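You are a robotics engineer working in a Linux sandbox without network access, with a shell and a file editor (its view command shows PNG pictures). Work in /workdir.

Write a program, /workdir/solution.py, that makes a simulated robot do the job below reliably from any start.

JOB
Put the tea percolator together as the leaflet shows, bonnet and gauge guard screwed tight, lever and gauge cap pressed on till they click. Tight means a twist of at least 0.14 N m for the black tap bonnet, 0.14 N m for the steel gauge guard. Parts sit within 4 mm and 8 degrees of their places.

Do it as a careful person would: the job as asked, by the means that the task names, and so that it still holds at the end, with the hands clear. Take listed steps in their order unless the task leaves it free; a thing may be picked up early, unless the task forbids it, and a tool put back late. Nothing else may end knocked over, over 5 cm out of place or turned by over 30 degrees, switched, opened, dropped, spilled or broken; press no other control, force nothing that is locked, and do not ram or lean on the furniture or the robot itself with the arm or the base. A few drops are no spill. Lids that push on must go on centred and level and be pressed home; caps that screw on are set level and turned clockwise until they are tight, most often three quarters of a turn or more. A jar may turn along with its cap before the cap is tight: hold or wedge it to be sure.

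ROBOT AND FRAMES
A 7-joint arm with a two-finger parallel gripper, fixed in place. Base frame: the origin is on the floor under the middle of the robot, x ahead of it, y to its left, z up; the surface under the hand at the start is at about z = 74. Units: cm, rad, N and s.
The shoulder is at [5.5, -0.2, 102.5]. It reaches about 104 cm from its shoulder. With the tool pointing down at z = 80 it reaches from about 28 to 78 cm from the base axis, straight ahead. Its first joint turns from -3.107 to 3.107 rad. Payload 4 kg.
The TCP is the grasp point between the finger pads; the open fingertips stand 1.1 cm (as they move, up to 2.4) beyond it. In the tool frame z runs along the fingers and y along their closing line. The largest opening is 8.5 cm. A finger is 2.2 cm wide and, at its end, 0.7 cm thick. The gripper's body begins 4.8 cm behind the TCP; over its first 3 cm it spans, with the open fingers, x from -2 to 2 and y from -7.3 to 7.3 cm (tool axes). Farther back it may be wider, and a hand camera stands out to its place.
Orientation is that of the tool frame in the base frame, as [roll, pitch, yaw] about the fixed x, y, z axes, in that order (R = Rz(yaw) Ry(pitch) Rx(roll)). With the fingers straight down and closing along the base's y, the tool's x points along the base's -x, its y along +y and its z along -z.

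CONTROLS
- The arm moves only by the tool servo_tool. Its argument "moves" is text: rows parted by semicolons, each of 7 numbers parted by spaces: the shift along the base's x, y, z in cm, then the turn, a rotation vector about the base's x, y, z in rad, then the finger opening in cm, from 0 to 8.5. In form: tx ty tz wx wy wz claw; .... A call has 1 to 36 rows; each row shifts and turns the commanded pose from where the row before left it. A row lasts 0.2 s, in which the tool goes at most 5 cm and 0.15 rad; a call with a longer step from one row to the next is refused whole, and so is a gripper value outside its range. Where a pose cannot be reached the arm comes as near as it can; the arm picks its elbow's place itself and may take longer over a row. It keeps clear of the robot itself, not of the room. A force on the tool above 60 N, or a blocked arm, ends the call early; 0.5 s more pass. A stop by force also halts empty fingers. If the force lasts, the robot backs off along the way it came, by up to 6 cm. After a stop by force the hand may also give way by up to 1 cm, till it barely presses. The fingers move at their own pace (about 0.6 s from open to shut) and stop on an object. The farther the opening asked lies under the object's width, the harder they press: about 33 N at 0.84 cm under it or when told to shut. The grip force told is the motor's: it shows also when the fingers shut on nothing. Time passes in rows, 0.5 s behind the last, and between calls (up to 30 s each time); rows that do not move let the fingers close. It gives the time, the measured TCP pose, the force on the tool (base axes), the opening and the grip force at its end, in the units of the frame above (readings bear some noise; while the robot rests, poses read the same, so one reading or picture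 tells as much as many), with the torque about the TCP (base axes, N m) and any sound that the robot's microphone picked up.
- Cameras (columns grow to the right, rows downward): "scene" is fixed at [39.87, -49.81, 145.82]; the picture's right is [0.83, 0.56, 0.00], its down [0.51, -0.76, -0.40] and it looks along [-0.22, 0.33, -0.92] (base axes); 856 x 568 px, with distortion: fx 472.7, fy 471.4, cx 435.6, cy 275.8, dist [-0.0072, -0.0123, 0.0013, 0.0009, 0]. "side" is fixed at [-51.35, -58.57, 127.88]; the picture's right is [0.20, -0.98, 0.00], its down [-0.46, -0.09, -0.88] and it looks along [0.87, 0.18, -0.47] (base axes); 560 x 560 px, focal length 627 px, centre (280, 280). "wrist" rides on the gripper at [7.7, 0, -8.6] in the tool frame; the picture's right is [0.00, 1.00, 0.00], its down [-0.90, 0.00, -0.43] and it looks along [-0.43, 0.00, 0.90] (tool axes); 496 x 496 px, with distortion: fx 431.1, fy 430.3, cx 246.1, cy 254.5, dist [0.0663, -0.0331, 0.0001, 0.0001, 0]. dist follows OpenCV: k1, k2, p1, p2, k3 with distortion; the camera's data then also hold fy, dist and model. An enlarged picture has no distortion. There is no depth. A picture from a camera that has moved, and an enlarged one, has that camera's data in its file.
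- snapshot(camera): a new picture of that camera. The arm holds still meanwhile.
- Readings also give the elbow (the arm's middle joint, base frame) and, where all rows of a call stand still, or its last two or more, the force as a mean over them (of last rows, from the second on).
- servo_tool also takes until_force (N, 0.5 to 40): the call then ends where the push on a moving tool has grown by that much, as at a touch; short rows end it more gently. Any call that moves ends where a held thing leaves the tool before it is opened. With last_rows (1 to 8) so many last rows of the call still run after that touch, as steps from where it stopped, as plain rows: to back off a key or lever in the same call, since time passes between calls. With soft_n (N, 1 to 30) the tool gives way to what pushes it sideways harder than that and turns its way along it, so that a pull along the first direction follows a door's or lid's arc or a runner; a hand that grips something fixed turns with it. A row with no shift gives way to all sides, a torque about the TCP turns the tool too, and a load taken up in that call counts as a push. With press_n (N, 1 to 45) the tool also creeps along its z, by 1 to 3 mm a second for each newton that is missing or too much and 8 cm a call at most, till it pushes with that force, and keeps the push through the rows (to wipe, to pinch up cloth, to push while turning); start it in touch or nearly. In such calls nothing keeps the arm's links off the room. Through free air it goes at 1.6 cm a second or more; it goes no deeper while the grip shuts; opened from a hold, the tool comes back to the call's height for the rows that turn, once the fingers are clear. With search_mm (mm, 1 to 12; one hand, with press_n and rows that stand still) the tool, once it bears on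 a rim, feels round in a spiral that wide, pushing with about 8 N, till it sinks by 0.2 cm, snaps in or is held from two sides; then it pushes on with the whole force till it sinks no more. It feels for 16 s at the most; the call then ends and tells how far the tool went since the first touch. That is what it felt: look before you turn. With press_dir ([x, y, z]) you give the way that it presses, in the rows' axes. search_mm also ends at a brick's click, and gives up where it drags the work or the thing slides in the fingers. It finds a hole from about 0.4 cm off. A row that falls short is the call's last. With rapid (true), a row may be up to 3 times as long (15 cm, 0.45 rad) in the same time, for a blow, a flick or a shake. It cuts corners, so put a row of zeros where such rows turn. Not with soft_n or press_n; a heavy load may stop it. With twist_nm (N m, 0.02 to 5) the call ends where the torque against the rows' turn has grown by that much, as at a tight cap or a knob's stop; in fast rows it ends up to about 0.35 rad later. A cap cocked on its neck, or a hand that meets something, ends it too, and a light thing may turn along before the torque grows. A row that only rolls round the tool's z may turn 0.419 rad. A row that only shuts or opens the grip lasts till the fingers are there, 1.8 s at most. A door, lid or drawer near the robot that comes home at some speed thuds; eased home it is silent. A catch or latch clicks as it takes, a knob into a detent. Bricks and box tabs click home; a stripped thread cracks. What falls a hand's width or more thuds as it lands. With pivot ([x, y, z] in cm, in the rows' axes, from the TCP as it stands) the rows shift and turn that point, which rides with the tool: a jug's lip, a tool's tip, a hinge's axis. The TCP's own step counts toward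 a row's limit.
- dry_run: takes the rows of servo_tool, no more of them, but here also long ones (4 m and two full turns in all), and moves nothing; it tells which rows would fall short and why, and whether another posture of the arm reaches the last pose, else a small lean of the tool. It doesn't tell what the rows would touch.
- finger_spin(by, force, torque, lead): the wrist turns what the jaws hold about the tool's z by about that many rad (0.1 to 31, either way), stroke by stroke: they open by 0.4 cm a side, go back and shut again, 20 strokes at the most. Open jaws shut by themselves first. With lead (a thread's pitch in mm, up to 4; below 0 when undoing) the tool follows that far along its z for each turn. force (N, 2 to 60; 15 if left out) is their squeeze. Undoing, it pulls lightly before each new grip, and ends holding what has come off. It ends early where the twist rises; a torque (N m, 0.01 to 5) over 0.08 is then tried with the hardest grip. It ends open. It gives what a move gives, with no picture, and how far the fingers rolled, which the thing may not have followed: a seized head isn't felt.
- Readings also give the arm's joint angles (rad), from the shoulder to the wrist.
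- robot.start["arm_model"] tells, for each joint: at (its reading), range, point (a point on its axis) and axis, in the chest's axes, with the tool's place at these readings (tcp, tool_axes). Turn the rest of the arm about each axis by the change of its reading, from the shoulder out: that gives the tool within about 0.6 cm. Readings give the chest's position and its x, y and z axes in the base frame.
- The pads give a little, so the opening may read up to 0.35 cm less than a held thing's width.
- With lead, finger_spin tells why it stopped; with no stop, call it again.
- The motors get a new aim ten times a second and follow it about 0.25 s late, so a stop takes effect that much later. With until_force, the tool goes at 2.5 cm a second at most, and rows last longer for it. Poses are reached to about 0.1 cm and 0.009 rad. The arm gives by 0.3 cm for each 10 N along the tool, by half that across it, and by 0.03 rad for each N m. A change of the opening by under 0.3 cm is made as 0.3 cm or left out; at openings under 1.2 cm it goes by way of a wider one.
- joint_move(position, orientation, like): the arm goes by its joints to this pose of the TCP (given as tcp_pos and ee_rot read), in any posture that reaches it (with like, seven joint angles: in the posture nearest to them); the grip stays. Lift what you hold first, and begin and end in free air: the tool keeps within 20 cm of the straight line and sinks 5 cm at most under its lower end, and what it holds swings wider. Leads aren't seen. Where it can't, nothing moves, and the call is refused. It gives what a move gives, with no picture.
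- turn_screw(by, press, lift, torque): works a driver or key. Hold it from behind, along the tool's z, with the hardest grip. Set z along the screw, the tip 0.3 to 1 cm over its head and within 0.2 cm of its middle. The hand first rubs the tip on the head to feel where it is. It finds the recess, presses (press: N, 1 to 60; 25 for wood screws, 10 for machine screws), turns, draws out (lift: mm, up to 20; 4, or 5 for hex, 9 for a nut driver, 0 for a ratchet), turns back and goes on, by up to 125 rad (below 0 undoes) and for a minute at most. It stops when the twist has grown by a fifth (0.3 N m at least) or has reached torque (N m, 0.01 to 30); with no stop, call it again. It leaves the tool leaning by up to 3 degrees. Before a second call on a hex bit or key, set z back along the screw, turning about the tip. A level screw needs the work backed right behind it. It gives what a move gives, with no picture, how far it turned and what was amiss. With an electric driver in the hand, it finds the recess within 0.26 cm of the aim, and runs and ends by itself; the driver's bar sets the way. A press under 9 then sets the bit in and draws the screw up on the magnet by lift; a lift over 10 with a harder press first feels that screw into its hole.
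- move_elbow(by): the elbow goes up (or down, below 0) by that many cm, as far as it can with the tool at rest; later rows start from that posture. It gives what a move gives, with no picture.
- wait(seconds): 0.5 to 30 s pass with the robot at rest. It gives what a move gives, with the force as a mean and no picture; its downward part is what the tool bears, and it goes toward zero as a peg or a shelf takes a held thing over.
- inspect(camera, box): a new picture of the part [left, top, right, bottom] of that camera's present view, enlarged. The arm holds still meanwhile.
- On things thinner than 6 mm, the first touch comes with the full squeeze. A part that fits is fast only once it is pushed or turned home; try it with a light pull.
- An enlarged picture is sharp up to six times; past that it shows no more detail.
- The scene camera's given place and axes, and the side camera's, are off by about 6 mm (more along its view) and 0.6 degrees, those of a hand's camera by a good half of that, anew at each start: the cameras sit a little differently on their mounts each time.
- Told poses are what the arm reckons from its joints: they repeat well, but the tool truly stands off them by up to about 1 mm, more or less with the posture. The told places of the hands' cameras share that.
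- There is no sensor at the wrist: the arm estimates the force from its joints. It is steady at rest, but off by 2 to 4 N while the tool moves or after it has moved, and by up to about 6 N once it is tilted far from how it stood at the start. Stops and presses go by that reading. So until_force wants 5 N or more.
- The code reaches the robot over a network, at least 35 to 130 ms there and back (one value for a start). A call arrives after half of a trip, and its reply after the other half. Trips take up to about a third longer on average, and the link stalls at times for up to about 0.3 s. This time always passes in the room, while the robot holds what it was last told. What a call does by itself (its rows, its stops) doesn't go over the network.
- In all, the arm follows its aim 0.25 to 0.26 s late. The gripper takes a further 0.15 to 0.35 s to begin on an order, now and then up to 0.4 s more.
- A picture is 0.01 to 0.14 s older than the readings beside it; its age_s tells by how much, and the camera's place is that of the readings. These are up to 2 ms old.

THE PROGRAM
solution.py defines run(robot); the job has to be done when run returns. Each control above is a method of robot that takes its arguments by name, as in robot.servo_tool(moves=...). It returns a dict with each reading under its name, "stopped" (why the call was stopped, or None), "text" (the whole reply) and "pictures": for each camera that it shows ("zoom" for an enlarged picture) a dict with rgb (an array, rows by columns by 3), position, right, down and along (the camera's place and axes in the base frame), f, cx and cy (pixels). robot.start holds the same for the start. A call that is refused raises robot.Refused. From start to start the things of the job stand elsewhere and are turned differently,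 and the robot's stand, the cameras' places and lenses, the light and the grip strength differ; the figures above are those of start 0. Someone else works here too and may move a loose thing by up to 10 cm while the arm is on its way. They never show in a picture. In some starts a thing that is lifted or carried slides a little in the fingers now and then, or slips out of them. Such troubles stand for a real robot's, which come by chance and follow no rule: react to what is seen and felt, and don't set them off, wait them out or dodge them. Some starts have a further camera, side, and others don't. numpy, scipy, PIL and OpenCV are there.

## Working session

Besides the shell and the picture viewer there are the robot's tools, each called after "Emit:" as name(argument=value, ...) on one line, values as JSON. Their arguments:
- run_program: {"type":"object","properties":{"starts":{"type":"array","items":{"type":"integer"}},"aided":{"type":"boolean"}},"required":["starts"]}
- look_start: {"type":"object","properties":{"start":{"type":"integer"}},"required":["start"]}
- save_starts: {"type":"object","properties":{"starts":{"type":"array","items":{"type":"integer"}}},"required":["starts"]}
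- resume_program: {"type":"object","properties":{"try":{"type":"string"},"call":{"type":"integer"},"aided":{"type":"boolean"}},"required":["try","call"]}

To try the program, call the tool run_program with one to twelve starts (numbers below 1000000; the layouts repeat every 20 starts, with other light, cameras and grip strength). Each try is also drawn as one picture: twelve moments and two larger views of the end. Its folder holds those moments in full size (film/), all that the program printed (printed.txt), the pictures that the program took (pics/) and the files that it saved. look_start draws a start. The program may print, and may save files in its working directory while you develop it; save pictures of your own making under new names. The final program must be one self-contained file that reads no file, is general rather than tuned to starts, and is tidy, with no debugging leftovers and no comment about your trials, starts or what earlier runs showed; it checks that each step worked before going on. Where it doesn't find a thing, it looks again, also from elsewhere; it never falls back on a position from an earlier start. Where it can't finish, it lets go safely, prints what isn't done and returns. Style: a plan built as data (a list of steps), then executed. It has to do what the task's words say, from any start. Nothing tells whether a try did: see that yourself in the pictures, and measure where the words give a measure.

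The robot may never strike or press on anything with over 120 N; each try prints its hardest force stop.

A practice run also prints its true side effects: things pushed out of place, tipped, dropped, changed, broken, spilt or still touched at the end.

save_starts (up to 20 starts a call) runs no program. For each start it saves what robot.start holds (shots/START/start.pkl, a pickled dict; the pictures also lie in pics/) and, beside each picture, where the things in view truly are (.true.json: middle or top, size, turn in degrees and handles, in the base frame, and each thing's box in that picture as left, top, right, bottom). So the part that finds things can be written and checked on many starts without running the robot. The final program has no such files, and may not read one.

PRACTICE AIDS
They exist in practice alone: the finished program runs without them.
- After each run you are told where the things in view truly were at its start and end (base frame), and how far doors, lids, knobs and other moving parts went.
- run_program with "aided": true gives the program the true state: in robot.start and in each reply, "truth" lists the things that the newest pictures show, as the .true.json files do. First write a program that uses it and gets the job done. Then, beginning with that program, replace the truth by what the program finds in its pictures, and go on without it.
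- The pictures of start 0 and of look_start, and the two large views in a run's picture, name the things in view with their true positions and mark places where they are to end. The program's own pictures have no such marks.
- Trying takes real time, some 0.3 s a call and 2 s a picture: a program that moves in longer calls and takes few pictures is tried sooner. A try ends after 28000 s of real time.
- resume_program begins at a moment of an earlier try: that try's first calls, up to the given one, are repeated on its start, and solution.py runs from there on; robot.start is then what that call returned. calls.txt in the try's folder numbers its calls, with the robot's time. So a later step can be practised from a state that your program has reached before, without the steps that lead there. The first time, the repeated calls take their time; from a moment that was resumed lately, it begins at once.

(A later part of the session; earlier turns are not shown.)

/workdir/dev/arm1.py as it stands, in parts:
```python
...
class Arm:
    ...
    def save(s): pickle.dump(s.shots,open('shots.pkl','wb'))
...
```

View /workdir/dev/m405.png

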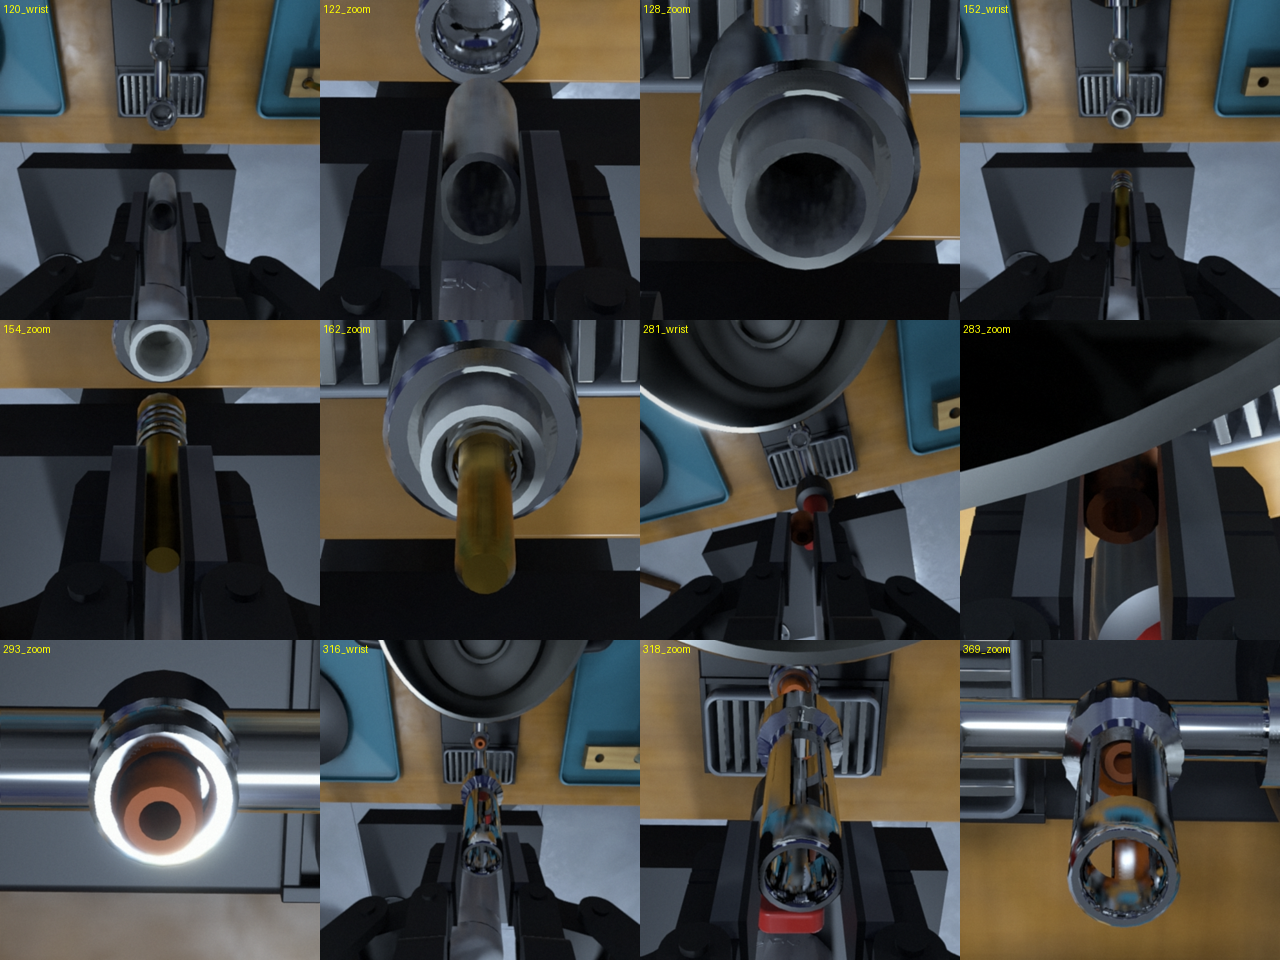

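Emit:
run_program(starts=[410,411,412,413,414,415,416,417,418,419])

```text
start 410: the program ran to its end; ended at 813 s after 481 calls; force stops 0; side effects: none; picture: runs/066_start410/film.png
truly, at the start (base frame, cm): tea percolator middle [37.8, -25.1, 85.2], turned -135.0 degrees; white valve cup middle [35.9, -48.4, 75.9], turned -134.0 degrees; brass plunger middle [17.2, -31.8, 77.2], turned -134.0 degrees; orange gauge seal middle [21.7, -62.9, 75.2], turned -134.0 degrees; clear gauge tube middle [13.0, -36.2, 78.7], turned -134.0 degrees; steel riser stem middle [5.6, -44.3, 80.8], turned -134.0 degrees; steel tea basket middle [69.7, -6.9, 76.4], turned 48.0 degrees; steel basket cover middle [62.1, -19.8, 75.7], turned 91.0 degrees; percolator lid middle [55.4, -2.0, 76.8], turned -132.0 degrees; grey drip pan middle [25.2, -44.4, 75.4], turned -134.0 degrees; black tap bonnet middle [30.4, -53.5, 75.8], turned -134.0 degrees; red tap lever middle [26.0, -58.3, 77.5], turned -134.0 degrees; steel gauge guard middle [14.3, -46.4, 78.9], turned -134.0 degrees; blue gauge cap middle [9.7, -51.2, 75.9], turned -134.0 degrees; teal parts tray middle [60.6, -6.6, 74.7], turned -132.0 degrees; teal parts tray middle [20.0, -47.0, 75.1], turned -134.0 degrees
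truly, at the end (base frame, cm): tea percolator middle [37.8, -25.0, 85.2], turned -135.0 degrees; white valve cup middle [30.1, -17.3, 85.7], turned -119.0 degrees; brass plunger middle [30.1, -17.2, 87.8], turned -104.0 degrees; orange gauge seal middle [34.4, -21.5, 86.0], turned -104.0 degrees; clear gauge tube middle [34.3, -21.5, 91.1], turned -104.0 degrees; steel riser stem middle [42.6, -29.8, 88.4], turned -89.0 degrees; steel tea basket middle [42.6, -29.8, 91.5], turned 35.0 degrees; steel basket cover middle [42.5, -29.8, 94.2], turned 90.0 degrees; percolator lid middle [42.6, -29.9, 98.1], turned -162.0 degrees; grey drip pan middle [29.9, -17.3, 75.8], turned -135.0 degrees; black tap bonnet middle [30.1, -17.2, 86.6], turned -74.0 degrees; red tap lever middle [30.1, -17.2, 91.1], turned -135.0 degrees; steel gauge guard middle [34.4, -21.6, 89.3], turned -103.0 degrees; blue gauge cap middle [34.4, -21.6, 94.5], turned -104.0 degrees

start 411: the program ran to its end; ended at 789 s after 479 calls; force stops 0; side effects: none; picture: runs/066_start411/film.png
truly, at the start (base frame, cm): tea percolator middle [34.3, -28.6, 85.2], turned -135.0 degrees; white valve cup middle [32.2, -52.0, 75.9], turned -135.0 degrees; brass plunger middle [13.8, -35.0, 77.2], turned -135.0 degrees; orange gauge seal middle [17.6, -66.1, 75.2], turned -135.0 degrees; clear gauge tube middle [9.6, -39.2, 78.7], turned -135.0 degrees; steel riser stem middle [2.0, -47.2, 80.8], turned -135.0 degrees; steel tea basket middle [68.7, -10.0, 76.4], turned 12.0 degrees; steel basket cover middle [61.6, -21.3, 75.7], turned 132.0 degrees; percolator lid middle [50.9, -5.6, 76.8], turned -135.0 degrees; grey drip pan middle [21.6, -47.7, 75.4], turned -135.0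 degrees; black tap bonnet middle [26.5, -56.9, 75.8], turned -135.0 degrees; red tap lever middle [22.1, -61.7, 77.5], turned -135.0 degrees; steel gauge guard middle [10.6, -49.5, 78.9], turned -135.0 degrees; blue gauge cap middle [5.9, -54.2, 75.9], turned -135.0 degrees; teal parts tray middle [55.9, -10.6, 74.7], turned -135.0 degrees
truly, at the end (base frame, cm): tea percolator middle [34.2, -28.6, 85.2], turned -135.0 degrees; white valve cup middle [26.5, -20.8, 85.7], turned -120.0 degrees; brass plunger middle [26.5, -20.7, 87.8], turned -105.0 degrees; orange gauge seal middle [30.7, -25.1, 86.0], turned -104.0 degrees; clear gauge tube middle [30.7, -25.1, 91.1], turned -120.0 degrees; steel riser stem middle [39.0, -33.3, 88.4], turned -91.0 degrees; steel tea basket middle [38.9, -33.3, 91.5], turned -22.0 degrees; steel basket cover middle [39.0, -33.2, 94.2], turned 116.0 degrees; percolator lid middle [39.1, -33.4, 98.1], turned -165.0 degrees; grey drip pan middle [26.6, -20.8, 75.8], turned -135.0 degrees; black tap bonnet middle [26.5, -20.8, 86.6], turned -120.0 degrees; red tap lever middle [26.5, -20.8, 91.1], turned -135.0 degrees; steel gauge guard middle [30.8, -25.1, 89.3], turned -104.0 degrees; blue gauge cap middle [30.8, -25.1, 94.5], turned -90.0 degrees

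start 412: the program ran to its end; ended at 1154 s after 576 calls; force stops 0; side effects: none; picture: runs/066_start412/film.png
truly, at the start (base frame, cm): tea percolator middle [40.4, -0.7, 85.2], turned -92.0 degrees; white valve cup middle [54.5, -19.0, 75.9], turned -90.0 degrees; brass plunger middle [29.5, -20.0, 77.2], turned -90.0 degrees; orange gauge seal middle [54.2, -39.3, 75.2], turned -90.0 degrees; clear gauge tube middle [29.5, -26.0, 78.7], turned -90.0 degrees; steel riser stem middle [29.8, -37.0, 80.8], turned -90.0 degrees; steel tea basket middle [52.5, 37.5, 76.4], turned -84.0 degrees; steel basket cover middle [54.1, 23.6, 75.7], turned -84.0 degrees; percolator lid middle [35.9, 28.6, 76.8], turned -84.0 degrees; grey drip pan middle [44.0, -23.5, 75.4], turned -90.0 degrees; black tap bonnet middle [54.0, -26.5, 75.8], turned -90.0 degrees; red tap lever middle [54.2, -33.0, 77.5], turned -90.0 degrees; steel gauge guard middle [37.5, -32.5, 78.9], turned -90.0 degrees; blue gauge cap middle [37.5, -39.2, 75.9], turned -90.0 degrees; teal parts tray middle [42.8, 29.4, 74.7], turned -84.0 degrees
truly, at the end (base frame, cm): tea percolator middle [40.4, -0.6, 85.2], turned -92.0 degrees; white valve cup middle [29.5, -0.2, 85.7], turned -75.0 degrees; brass plunger middle [29.5, -0.2, 87.8], turned -61.0 degrees; orange gauge seal middle [35.6, -0.5, 86.0], turned -45.0 degrees; clear gauge tube middle [35.5, -0.5, 91.1], turned -44.0 degrees; steel riser stem middle [47.3, -0.8, 88.4], turned -30.0 degrees; steel tea basket middle [47.3, -0.8, 91.5], turned -113.0 degrees; percolator lid middle [47.3, -0.9, 98.1], turned -129.0 degrees; grey drip pan middle [29.5, -0.2, 75.8], turned -92.0 degrees; black tap bonnet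 middle [29.5, -0.3, 86.6], turned -89.0 degrees; red tap lever middle [29.5, -0.3, 91.1], turned -91.0 degrees; steel gauge guard middle [35.6, -0.5, 89.3], turned -44.0 degrees; blue gauge cap middle [35.6, -0.5, 94.5], turned -45.0 degrees
drip pan: it has slipped out; trying again
cover: it is not where it was; trying again

start 413: the program ran to its end; ended at 838 s after 490 calls; force stops 0; side effects: none; picture: runs/066_start413/film.png
truly, at the start (base frame, cm): tea percolator middle [36.0, -37.0, 85.2], turned -132.0 degrees; white valve cup middle [32.2, -59.0, 75.9], turned -135.0 degrees; brass plunger middle [13.8, -42.1, 77.2], turned -135.0 degrees; orange gauge seal middle [17.6, -73.2, 75.2], turned -135.0 degrees; clear gauge tube middle [9.5, -46.3, 78.7], turned -135.0 degrees; steel riser stem middle [2.0, -54.3, 80.8], turned -135.0 degrees; steel tea basket middle [68.7, -17.0, 76.4], turned 38.0 degrees; steel basket cover middle [57.7, -30.5, 75.7], turned -150.0 degrees; percolator lid middle [50.9, -12.7, 76.8], turned -135.0 degrees; grey drip pan middle [21.6, -54.8, 75.4], turned -135.0 degrees; black tap bonnet middle [26.5, -64.0, 75.8], turned -135.0 degrees; red tap lever middle [22.1, -68.7, 77.5], turned -135.0 degrees; steel gauge guard middle [10.6, -56.6, 78.9], turned -135.0 degrees; blue gauge cap middle [5.9, -61.3, 75.9], turned -135.0 degrees
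truly, at the end (base frame, cm): tea percolator middle [36.0, -37.0, 85.2], turned -132.0 degrees; white valve cup middle [28.0, -29.7, 85.7], turned -135.0 degrees; brass plunger middle [27.9, -29.7, 87.8], turned -122.0 degrees; orange gauge seal middle [32.5, -33.8, 86.0], turned -120.0 degrees; clear gauge tube middle [32.4, -33.7, 91.1], turned -120.0 degrees; steel riser stem middle [41.1, -41.6, 88.4], turned -105.0 degrees; steel tea basket middle [41.0, -41.6, 91.5], turned 8.0 degrees; steel basket cover middle [41.0, -41.6, 94.2], turned -164.0 degrees; percolator lid middle [41.0, -41.7, 98.1], turned -168.0 degrees; grey drip pan middle [27.9, -29.7, 75.8], turned -132.0 degrees; black tap bonnet middle [27.9, -29.6, 86.6], turned -120.0 degrees; red tap lever middle [27.9, -29.6, 91.1], turned -132.0 degrees; steel gauge guard middle [32.4, -33.7, 89.3], turned -120.0 degrees; blue gauge cap middle [32.4, -33.7, 94.5], turned -105.0 degrees

start 414: the program ran to its end; ended at 995 s after 533 calls; force stops 0; side effects: none; picture: runs/066_start414/film.png
truly, at the start (base frame, cm): tea percolator middle [42.7, -0.7, 85.2], turned -89.0 degrees; white valve cup middle [54.5, -19.0, 75.9], turned -90.0 degrees; brass plunger middle [29.5, -20.0, 77.2], turned -90.0 degrees; orange gauge seal middle [54.2, -39.3, 75.2], turned -90.0 degrees; clear gauge tube middle [29.5, -26.0, 78.7], turned -90.0 degrees; steel riser stem middle [29.8, -37.0, 80.8], turned -90.0 degrees; steel tea basket middle [52.5, 34.4, 76.4], turned -88.0 degrees; steel basket cover middle [54.3, 19.7, 75.7], turned -149.0 degrees; percolator lid middle [35.2, 26.8, 76.8], turned -88.0 degrees; grey drip pan middle [44.0, -23.5, 75.4], turned -90.0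 degrees; black tap bonnet middle [54.0, -26.5, 75.8], turned -90.0 degrees; red tap lever middle [54.2, -33.0, 77.5], turned -90.0 degrees; steel gauge guard middle [37.5, -32.5, 78.9], turned -90.0 degrees; blue gauge cap middle [37.5, -39.2, 75.9], turned -90.0 degrees; teal parts tray middle [42.0, -29.0, 75.1], turned -90.0 degrees; teal parts tray middle [42.2, 27.1, 74.7], turned -88.0 degrees
truly, at the end (base frame, cm): tea percolator middle [42.7, -0.7, 85.2], turned -90.0 degrees; brass plunger middle [31.7, -0.7, 87.8], turned -62.0 degrees; orange gauge seal middle [37.9, -0.7, 86.0], turned -61.0 degrees; clear gauge tube middle [37.9, -0.7, 91.1], turned -45.0 degrees; steel riser stem middle [49.5, -0.6, 88.4], turned -30.0 degrees; steel tea basket middle [49.4, -0.6, 91.5], turned -114.0 degrees; steel basket cover middle [49.5, -0.5, 94.2], turned -164.0 degrees; percolator lid middle [49.5, -0.7, 98.1], turned -133.0 degrees; grey drip pan middle [31.6, -0.7, 75.8], turned -90.0 degrees; black tap bonnet middle [31.7, -0.7, 86.6], turned -45.0 degrees; red tap lever middle [31.7, -0.7, 91.1], turned -89.0 degrees; steel gauge guard middle [37.8, -0.7, 89.3], turned -44.0 degrees; blue gauge cap middle [37.8, -0.7, 94.5], turned -55.0 degrees
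cap: it is not between the fingers; trying again

start 415: the program ran to its end; ended at 801 s after 496 calls; force stops 0; side effects: none; picture: runs/066_start415/film.png
truly, at the start (base frame, cm): tea percolator middle [30.7, -32.1, 85.2], turned -135.0 degrees; white valve cup middle [28.2, -56.2, 75.9], turned -137.0 degrees; brass plunger middle [10.3, -38.7, 77.2], turned -137.0 degrees; orange gauge seal middle [13.3, -70.0, 75.2], turned -137.0 degrees; clear gauge tube middle [6.0, -42.9, 78.7], turned -137.0 degrees; steel riser stem middle [-1.8, -50.6, 80.8], turned -137.0 degrees; steel tea basket middle [65.5, -13.2, 76.4], turned 160.0 degrees; steel basket cover middle [55.9, -26.1, 75.7], turned -132.0 degrees; percolator lid middle [47.6, -9.1, 76.8], turned -132.0 degrees; grey drip pan middle [17.7, -51.7, 75.4], turned -137.0 degrees; black tap bonnet middle [22.4, -61.0, 75.8], turned -137.0 degrees; red tap lever middle [17.9, -65.6, 77.5], turned -137.0 degrees; steel gauge guard middle [6.7, -53.1, 78.9], turned -137.0 degrees; blue gauge cap middle [1.9, -57.8, 75.9], turned -137.0 degrees; teal parts tray middle [52.8, -13.8, 74.7], turned -132.0 degrees
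truly, at the end (base frame, cm): tea percolator middle [30.6, -32.1, 85.2], turned -135.0 degrees; white valve cup middle [22.9, -24.4, 85.7], turned -134.0 degrees; brass plunger middle [22.9, -24.3, 87.8], turned -117.0 degrees; orange gauge seal middle [27.2, -28.7, 86.0], turned -122.0 degrees; clear gauge tube middle [27.2, -28.7, 91.1], turned -106.0 degrees; steel riser stem middle [35.5, -36.9, 88.4], turned -107.0 degrees; steel tea basket middle [35.4, -36.8, 91.5], turned 129.0 degrees; percolator lid middle [35.5, -37.0, 98.1], turned -162.0 degrees; grey drip pan middle [22.9, -24.4, 75.8], turned -135.0 degrees; black tap bonnet middle [22.9, -24.4, 86.6], turned -121.0 degrees; red tap lever middle [22.9, -24.4, 91.1], turned -135.0 degrees; steel gauge guard middle [27.2, -28.7, 89.3], turned -106.0 degrees; blue gauge cap middle [27.2, -28.7, 94.5], turned -106.0 degrees

start 416: the program ran to its end; ended at 951 s after 533 calls; force stops 0; side effects: none; picture: runs/066_start416/film.png
truly, at the start (base frame, cm): tea percolator middle [38.6, -33.6, 85.2], turned -136.0 degrees; white valve cup middle [35.7, -55.5, 75.9], turned -135.0 degrees; brass plunger middle [17.3, -38.5, 77.2], turned -135.0 degrees; orange gauge seal middle [21.2, -69.6, 75.2], turned -135.0 degrees; clear gauge tube middle [13.1, -42.8, 78.7], turned -135.0 degrees; steel riser stem middle [5.5, -50.8, 80.8], turned -135.0 degrees; steel tea basket middle [73.0, -16.1, 76.4], turned -139.0 degrees; steel basket cover middle [62.4, -25.4, 75.7], turned -139.0 degrees; percolator lid middle [56.1, -7.6, 76.8], turned -139.0 degrees; grey drip pan middle [25.1, -51.3, 75.4], turned -135.0 degrees; black tap bonnet middle [30.1, -60.4, 75.8], turned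 -135.0 degrees; red tap lever middle [25.6, -65.2, 77.5], turned -135.0 degrees; steel gauge guard middle [14.2, -53.0, 78.9], turned -135.0 degrees; blue gauge cap middle [9.4, -57.8, 75.9], turned -135.0 degrees; teal parts tray middle [19.8, -53.7, 75.1], turned -135.0 degrees
truly, at the end (base frame, cm): tea percolator middle [38.7, -33.6, 85.2], turned -137.0 degrees; white valve cup middle [31.2, -25.5, 85.7], turned -122.0 degrees; brass plunger middle [31.1, -25.5, 87.8], turned -83.0 degrees; orange gauge seal middle [35.4, -30.1, 86.0], turned -135.0 degrees; clear gauge tube middle [35.3, -30.0, 91.1], turned -120.0 degrees; steel riser stem middle [43.4, -38.6, 88.4], turned -90.0 degrees; steel tea basket middle [43.4, -38.6, 91.5], turned -157.0 degrees; steel basket cover middle [43.5, -38.6, 94.2], turned -153.0 degrees; percolator lid middle [43.5, -38.5, 98.1], turned -169.0 degrees; grey drip pan middle [31.2, -25.6, 75.8], turned -137.0 degrees; black tap bonnet middle [31.2, -25.6, 86.6], turned -121.0 degrees; red tap lever middle [31.2, -25.6, 91.1], turned -136.0 degrees; steel gauge guard middle [35.4, -30.0, 89.3], turned -97.0 degrees; blue gauge cap middle [35.4, -30.0, 94.5], turned -104.0 degrees
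cap: it is not where it was; trying again

start 417: the program ran to its end; ended at 794 s after 476 calls; force stops 0; side effects: none; picture: runs/066_start417/film.png
truly, at the start (base frame, cm): tea percolator middle [39.5, -6.0, 85.2], turned -90.0 degrees; white valve cup middle [54.5, -24.0, 75.9], turned -90.0 degrees; brass plunger middle [29.5, -25.0, 77.2], turned -90.0 degrees; orange gauge seal middle [54.2, -44.3, 75.2], turned -90.0 degrees; clear gauge tube middle [29.5, -31.0, 78.7], turned -90.0 degrees; steel riser stem middle [29.8, -42.0, 80.8], turned -90.0 degrees; steel tea basket middle [50.1, 33.5, 76.4], turned -45.0 degrees; steel basket cover middle [53.9, 18.2, 75.7], turned -84.0 degrees; percolator lid middle [35.7, 23.1, 76.8], turned -84.0 degrees; grey drip pan middle [44.0, -28.5, 75.4], turned -90.0 degrees; black tap bonnet middle [54.0, -31.5, 75.8], turned -90.0 degrees; red tap lever middle [54.2, -38.0, 77.5], turned -90.0 degrees; steel gauge guard middle [37.5, -37.5, 78.9], turned -90.0 degrees; blue gauge cap middle [37.5, -44.2, 75.9], turned -90.0 degrees; teal parts tray middle [42.7, 23.9, 74.7], turned -84.0 degrees
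truly, at the end (base frame, cm): tea percolator middle [39.4, -6.0, 85.2], turned -90.0 degrees; white valve cup middle [28.5, -6.1, 85.7], turned -90.0 degrees; brass plunger middle [28.5, -6.1, 87.8], turned -60.0 degrees; clear gauge tube middle [34.6, -6.1, 91.1], turned -60.0 degrees; steel riser stem middle [46.3, -6.0, 88.4], turned -45.0 degrees; steel tea basket middle [46.2, -6.0, 91.5], turned -74.0 degrees; steel basket cover middle [46.3, -6.1, 94.2], turned -104.0 degrees; percolator lid middle [46.3, -5.9, 98.1], turned -113.0 degrees; grey drip pan middle [28.5, -6.1, 75.8], turned -90.0 degrees; black tap bonnet middle [28.5, -6.0, 86.6], turned -74.0 degrees; red tap lever middle [28.5, -6.0, 91.1], turned -90.0 degrees; steel gauge guard middle [34.6, -6.0, 89.3], turned -60.0 degrees; blue gauge cap middle [34.6, -6.0, 94.5], turned -60.0 degrees

start 418: the program ran to its end; ended at 803 s after 494 calls; force stops 0; side effects: none; picture: runs/066_start418/film.png
truly, at the start (base frame, cm): tea percolator middle [39.5, -11.0, 85.2], turned -90.0 degrees; white valve cup middle [54.4, -28.2, 75.9], turned -88.0 degrees; brass plunger middle [29.5, -30.2, 77.2], turned -88.0 degrees; orange gauge seal middle [54.9, -48.5, 75.2], turned -88.0 degrees; clear gauge tube middle [29.7, -36.2, 78.7], turned -88.0 degrees; steel riser stem middle [30.5, -47.2, 80.8], turned -88.0 degrees; steel tea basket middle [53.0, 26.4, 76.4], turned -91.0 degrees; steel basket cover middle [52.8, 12.4, 75.7], turned -91.0 degrees; percolator lid middle [35.4, 19.7, 76.8], turned -91.0 degrees; grey drip pan middle [44.1, -33.1, 75.4], turned -88.0 degrees; black tap bonnet middle [54.2, -35.7, 75.8], turned -88.0 degrees; red tap lever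 middle [54.7, -42.2, 77.5], turned -88.0 degrees; steel gauge guard middle [38.0, -42.4, 78.9], turned -88.0 degrees; blue gauge cap middle [38.3, -49.1, 75.9], turned -88.0 degrees; teal parts tray middle [42.4, 19.6, 74.7], turned -91.0 degrees
truly, at the end (base frame, cm): tea percolator middle [39.4, -10.9, 85.2], turned -90.0 degrees; white valve cup middle [28.5, -10.9, 85.7], turned -88.0 degrees; brass plunger middle [28.5, -10.9, 87.8], turned -74.0 degrees; orange gauge seal middle [34.6, -11.0, 86.0], turned -58.0 degrees; clear gauge tube middle [34.7, -10.9, 91.1], turned -73.0 degrees; steel riser stem middle [46.3, -11.0, 88.4], turned -43.0 degrees; steel tea basket middle [46.2, -11.0, 91.5], turned -135.0 degrees; steel basket cover middle [46.3, -11.0, 94.2], turned -121.0 degrees; percolator lid middle [46.3, -11.1, 98.1], turned -136.0 degrees; grey drip pan middle [28.5, -10.9, 75.8], turned -91.0 degrees; black tap bonnet middle [28.5, -10.9, 86.6], turned -87.0 degrees; red tap lever middle [28.5, -10.9, 91.1], turned -90.0 degrees; steel gauge guard middle [34.6, -10.9, 89.3], turned -72.0 degrees; blue gauge cap middle [34.6, -10.9, 94.5], turned -73.0 degrees

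start 419: the program ran to its end; ended at 1066 s after 549 calls; force stops 0; side effects: none; picture: runs/066_start419/film.png
truly, at the start (base frame, cm): tea percolator middle [41.3, 9.2, 85.2], turned -90.0 degrees; white valve cup middle [54.5, -9.0, 75.9], turned -90.0 degrees; brass plunger middle [29.5, -10.0, 77.2], turned -90.0 degrees; orange gauge seal middle [54.2, -29.3, 75.2], turned -90.0 degrees; clear gauge tube middle [29.5, -16.0, 78.7], turned -90.0 degrees; steel riser stem middle [29.8, -27.0, 80.8], turned -90.0 degrees; steel tea basket middle [51.2, 46.1, 76.4], turned -64.0 degrees; steel basket cover middle [52.7, 32.5, 75.7], turned -30.0 degrees; percolator lid middle [35.1, 38.5, 76.8], turned -84.0 degrees; grey drip pan middle [44.0, -13.5, 75.4], turned -90.0 degrees; black tap bonnet middle [54.0, -16.5, 75.8], turned -90.0 degrees; red tap lever middle [54.2, -23.0, 77.5], turned -90.0 degrees; steel gauge guard middle [37.5, -22.5, 78.9], turned -90.0 degrees; blue gauge cap middle [37.5, -29.2, 75.9], turned -90.0 degrees
truly, at the end (base frame, cm): tea percolator middle [41.3, 9.2, 85.2], turned -90.0 degrees; white valve cup middle [30.3, 9.2, 85.7], turned -63.0 degrees; brass plunger middle [30.3, 9.2, 87.8], turned -48.0 degrees; orange gauge seal middle [36.5, 9.2, 86.0], turned -45.0 degrees; clear gauge tube middle [36.4, 9.2, 91.1], turned -44.0 degrees; steel riser stem middle [48.0, 9.3, 88.4], turned -30.0 degrees; steel tea basket middle [48.0, 9.2, 91.5], turned -96.0 degrees; steel basket cover middle [48.1, 9.3, 94.2], turned -45.0 degrees; percolator lid middle [48.1, 9.3, 98.1], turned -113.0 degrees; grey drip pan middle [30.4, 9.2, 75.8], turned -89.0 degrees; black tap bonnet middle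 [30.3, 9.2, 86.6], turned -1.0 degrees; red tap lever middle [30.3, 9.2, 91.1], turned -90.0 degrees; steel gauge guard middle [36.4, 9.2, 89.3], turned -44.0 degrees; blue gauge cap middle [36.4, 9.2, 94.5], turned -30.0 degrees
bonnet: it is not where it was; trying again
```

```bash
cd /workdir; python - <<'E'
from PIL import Image, ImageDraw
import glob,os
def wr(run): return sorted(glob.glob(f'runs/{run}/pics/*_wrist.png'))
W=256
rows=[]
for run in ['065_start406','066_start412','066_start415']:
    allp=sorted(glob.glob(f'runs/{run}/pics/*.png'))
    rows.append([(run,p) for p in allp[-9:-4]])
rows.append([('414',p) for p in wr('066_start414')[3:8]])
rows.append([('417',p) for p in wr('066_start417')[11:16]])
M=Image.new('RGB',(W*5,W*len(rows)))
for r,row in enumerate(rows):
    for c,(run,p) in enumerate(row):
        im=Image.open(p).convert('RGB'); im.thumbnail((W,W))
        ImageDraw.Draw(im).text((3,3),run[-3:]+' '+os.path.basename(p),fill=(255,255,0))
        M.paste(im,(c*W,r*W))
M.save('dev/mhid.png')
E
```

```text
(no output)
```

View /workdir/dev/mhid.png

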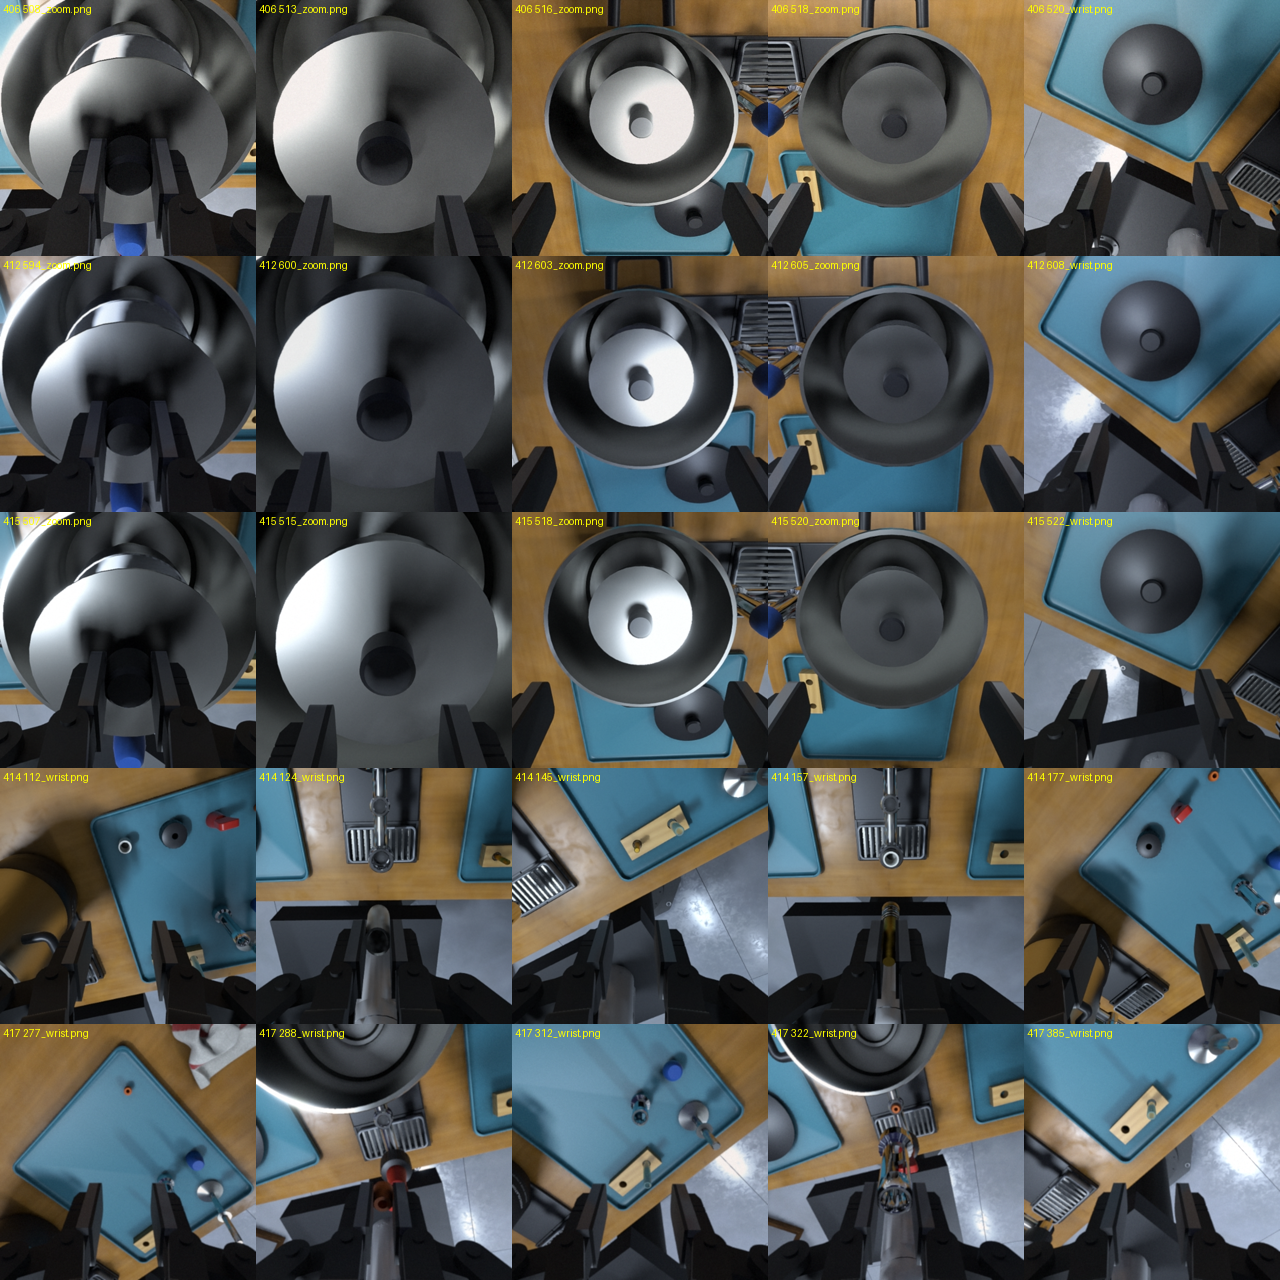

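View /workdir/runs/066_start412/film.png

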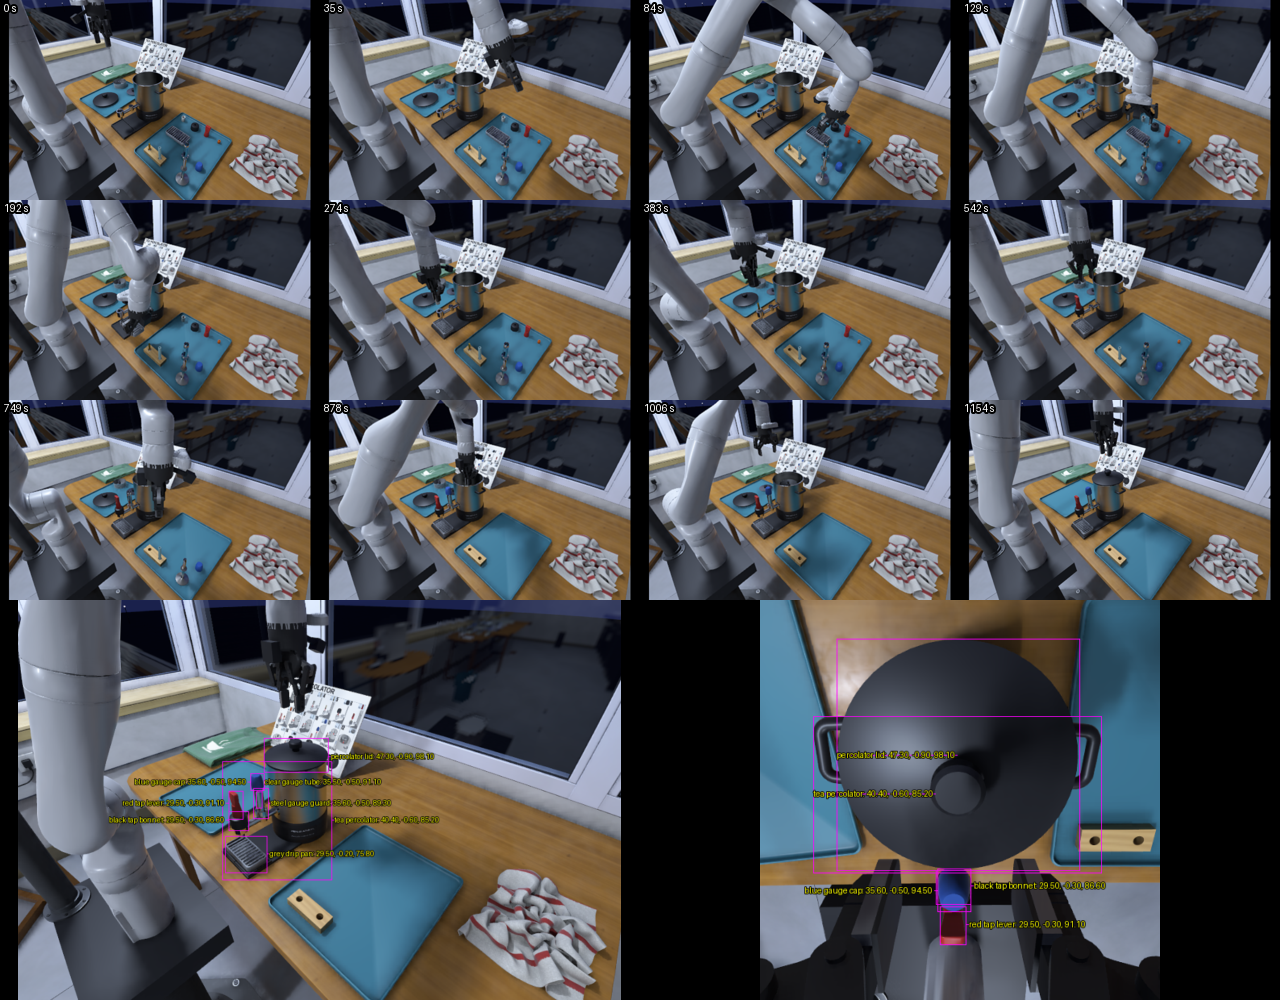

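```bash
cd /workdir; cmp solution.py runs/066_start419/solution.py && cmp solution.py runs/065_start400/solution.py && echo same; sed -n 1588,1665p solution.py; grep -n "TIGHT" solution.py; grep -n "#" solution.py | head -30
```

```text
same
        if abs(angle) > .02:
            self.roll(angle, .41)
        arm.move(p, tool(azimuth), step=2)
        arm.settle(p, tool(azimuth))
        arm.move(opening=0, rest=3)
        if arm.width < step.width / 2:
            raise Trouble('it has fallen off its thread')

    def screw(self, step, end):
        """Spins the part down its thread stroke by stroke, then turns it slowly until the twist stays high."""
        arm, full, turned, twists = self.arm, TURNS * 2 * np.pi, 0., Twists([self.arm.reply['moment'][2]])

        def tips(angle):
            return end + (step.seat + step.grip + THREAD * max(1 - angle / full, 0)) * UP

        square = arm.R[2, 2] < -.998 and arm.p[2] - fingertip(step.width) - tips(0)[2] < .2
        left = arm.winding(arm.p, arm.R) + STROKE / 2 if square else 0
        for _ in range(70):
            if left < .3:
                self.regrip(step, tips(turned), arm.outward(end) + STROKE / 2)
                twists.idle.append(arm.reply['moment'][2])
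                left = STROKE
            free = turned < full - 1.2
            angle = min(left, full - .9 - turned) if free else .3
            got = self.roll(angle, .3 if free else .05, (tips(turned) - tips(turned + angle))[2], twist_nm=HALT)
            turned, left = turned + got, 0 if free and got < .3 else left - got
            if not free:
                twists.note(arm.reply)
            elif not arm.reply['stopped']:
                twists.idle.append(arm.reply['moment'][2])
            if step.collar and (turned > full + 1 or twists.tight()):
                return self.tighten_by_collar(step, end, Twists(twists.idle))
            if turned > full - .5 and twists.tight():
                return
        raise Stuck('it jams on its thread' if turned < full - .5 else 'it does not get tight')

    def tighten_by_collar(self, step, end, twists):
        """Reaches down a slim part and presses on its collar while turning it."""
        facing = heading(-self.body.R[:, 0]) + .45
        self.regrip(step, end + (step.seat + step.grip) * UP, facing)
        for _ in range(14):
            self.regrip(step, end + (step.seat + step.collar) * UP, facing)
            self.arm.move(rest=8, press_n=26)
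            for _ in range(4):
                self.roll(.2, .05, twist_nm=HALT, press_n=26)
                twists.note(self.arm.reply)
            self.relax()
            if twists.tight():
                return
        raise Stuck('it does not get tight')

    def release(self, step, goal):
        """Lets go of a part and makes sure that it sits in its place."""
        arm, name = self.arm, step.part
        self.open_hand()
        self.fitted[name], self.traces[name] = goal, [goal]
        if step.sideways:
            self.go(arm.aim_p + 1.5 * UP)
            self.go(arm.aim_p + np.r_[(arm.p - goal.p)[:2] * 1.8, 2])
        else:
            self.go(np.r_[arm.aim_p[:2], goal.p[2] + goal.shape.height + 6])
        across = arm.R[:, 0] @ self.body.R[:, 1]
        if step.sideways or (step.socket == 'gauge' and abs(across) < .9):
            self.look_at(goal.p + goal.shape.height * UP, heading(np.copysign(1, across) * self.body.R[:, 1]))
        if step.sideways:
            found, share = self.examine(name, self.examine(name, goal, 6)[0], .5, .3)
        else:
            found, share = self.examine(name, goal, .5)
        if step.finish == 'set' and (share < .25 or np.linalg.norm(found.p - goal.p) > step.play):
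            del self.fitted[name]
            raise Trouble('it is not seen in its place')
        self.fitted[name] = found if share > .25 else goal

    def prepare(self, step):
        """Makes sure that the loose parts' places are known, and that the step's part stands on its foot."""
        for name in self.missing():
            if name == step.part or name not in self.lost:
                thing = self.search(name)
965:TIGHT, HALT = .14, .4                   # N m: the twist that is asked for, and the one at which a turn is ended
999:        return any(np.mean(self.taken[-n:]) > TIGHT + .26 / np.sqrt(n) for n in (4, 12, 24) if n <= len(self.taken))
53:# An outline is an array of edge points, each with the edge's direction.
92:    tint: tuple = (.31, .36)        # the shares of red and of blue in its colour
221:# Plunger and tube stand in a block: its top, and how far apart its holes are.
224:# The body's frame stands on the table under the pot's axis, its x along the pipe toward the tap.
342:FINE = 64       # steps per unit in which a picture's slopes are kept
371:        self.hand = None        # the tool's pose and opening, if the hand camera took it
372:        self.earlier = None     # an earlier shot from the same point, if there is one
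932:    socket: str             # the socket of the body that it goes into, if any
933:    guide: str              # the fitted part that it goes into or onto, if any
934:    mouth: float            # the height at which it meets its place
935:    seat: float             # the height at which it is home
936:    grip: float             # how far over its foot the fingertips are
937:    width: float            # its width there
938:    squeeze: float = .9     # how much narrower than that the fingers are told to shut
939:    finish: str = 'set'     # 'set', 'screw' or 'click'
940:    push: float = 0.        # the force with which it is pressed home
941:    collar: float = 0.      # for a part too slim to be tightened by its top: the height of its collar
942:    play: float = .35       # how far from its seat it may be seen once it is let go
943:    sideways: bool = False  # whether it comes in from the side, under the tap
961:# The flat ring round each socket: its place along the pipe, its radii and its height.
964:THREAD, TURNS, STROKE = .6, 3, 5.4      # a thread's depth and turns; how far the wrist turns at a time
965:TIGHT, HALT = .14, .4                   # N m: the twist that is asked for, and the one at which a turn is ended
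966:SWIVEL = 2.7                            # the first joint's angle past which it may soon meet its stop
967:LEAN = 1.2                              # how far the hand may lean to turn a fallen part
1083:        self.loose, self.fitted = {}, {}    # the things whose pose is known
1084:        self.traces = {}                    # for each part the poses to try first if it is lost
1085:        self.views = []                     # places on the table, each with how it was viewed and how it looked
1086:        self.fallen = set()                 # the parts that have left the fingers and may lie in any way
1087:        self.lost = set()                   # the parts for which a search was in vain
1088:        self.dead_ends = []                 # places where the hand cannot get at what looks like a part
```

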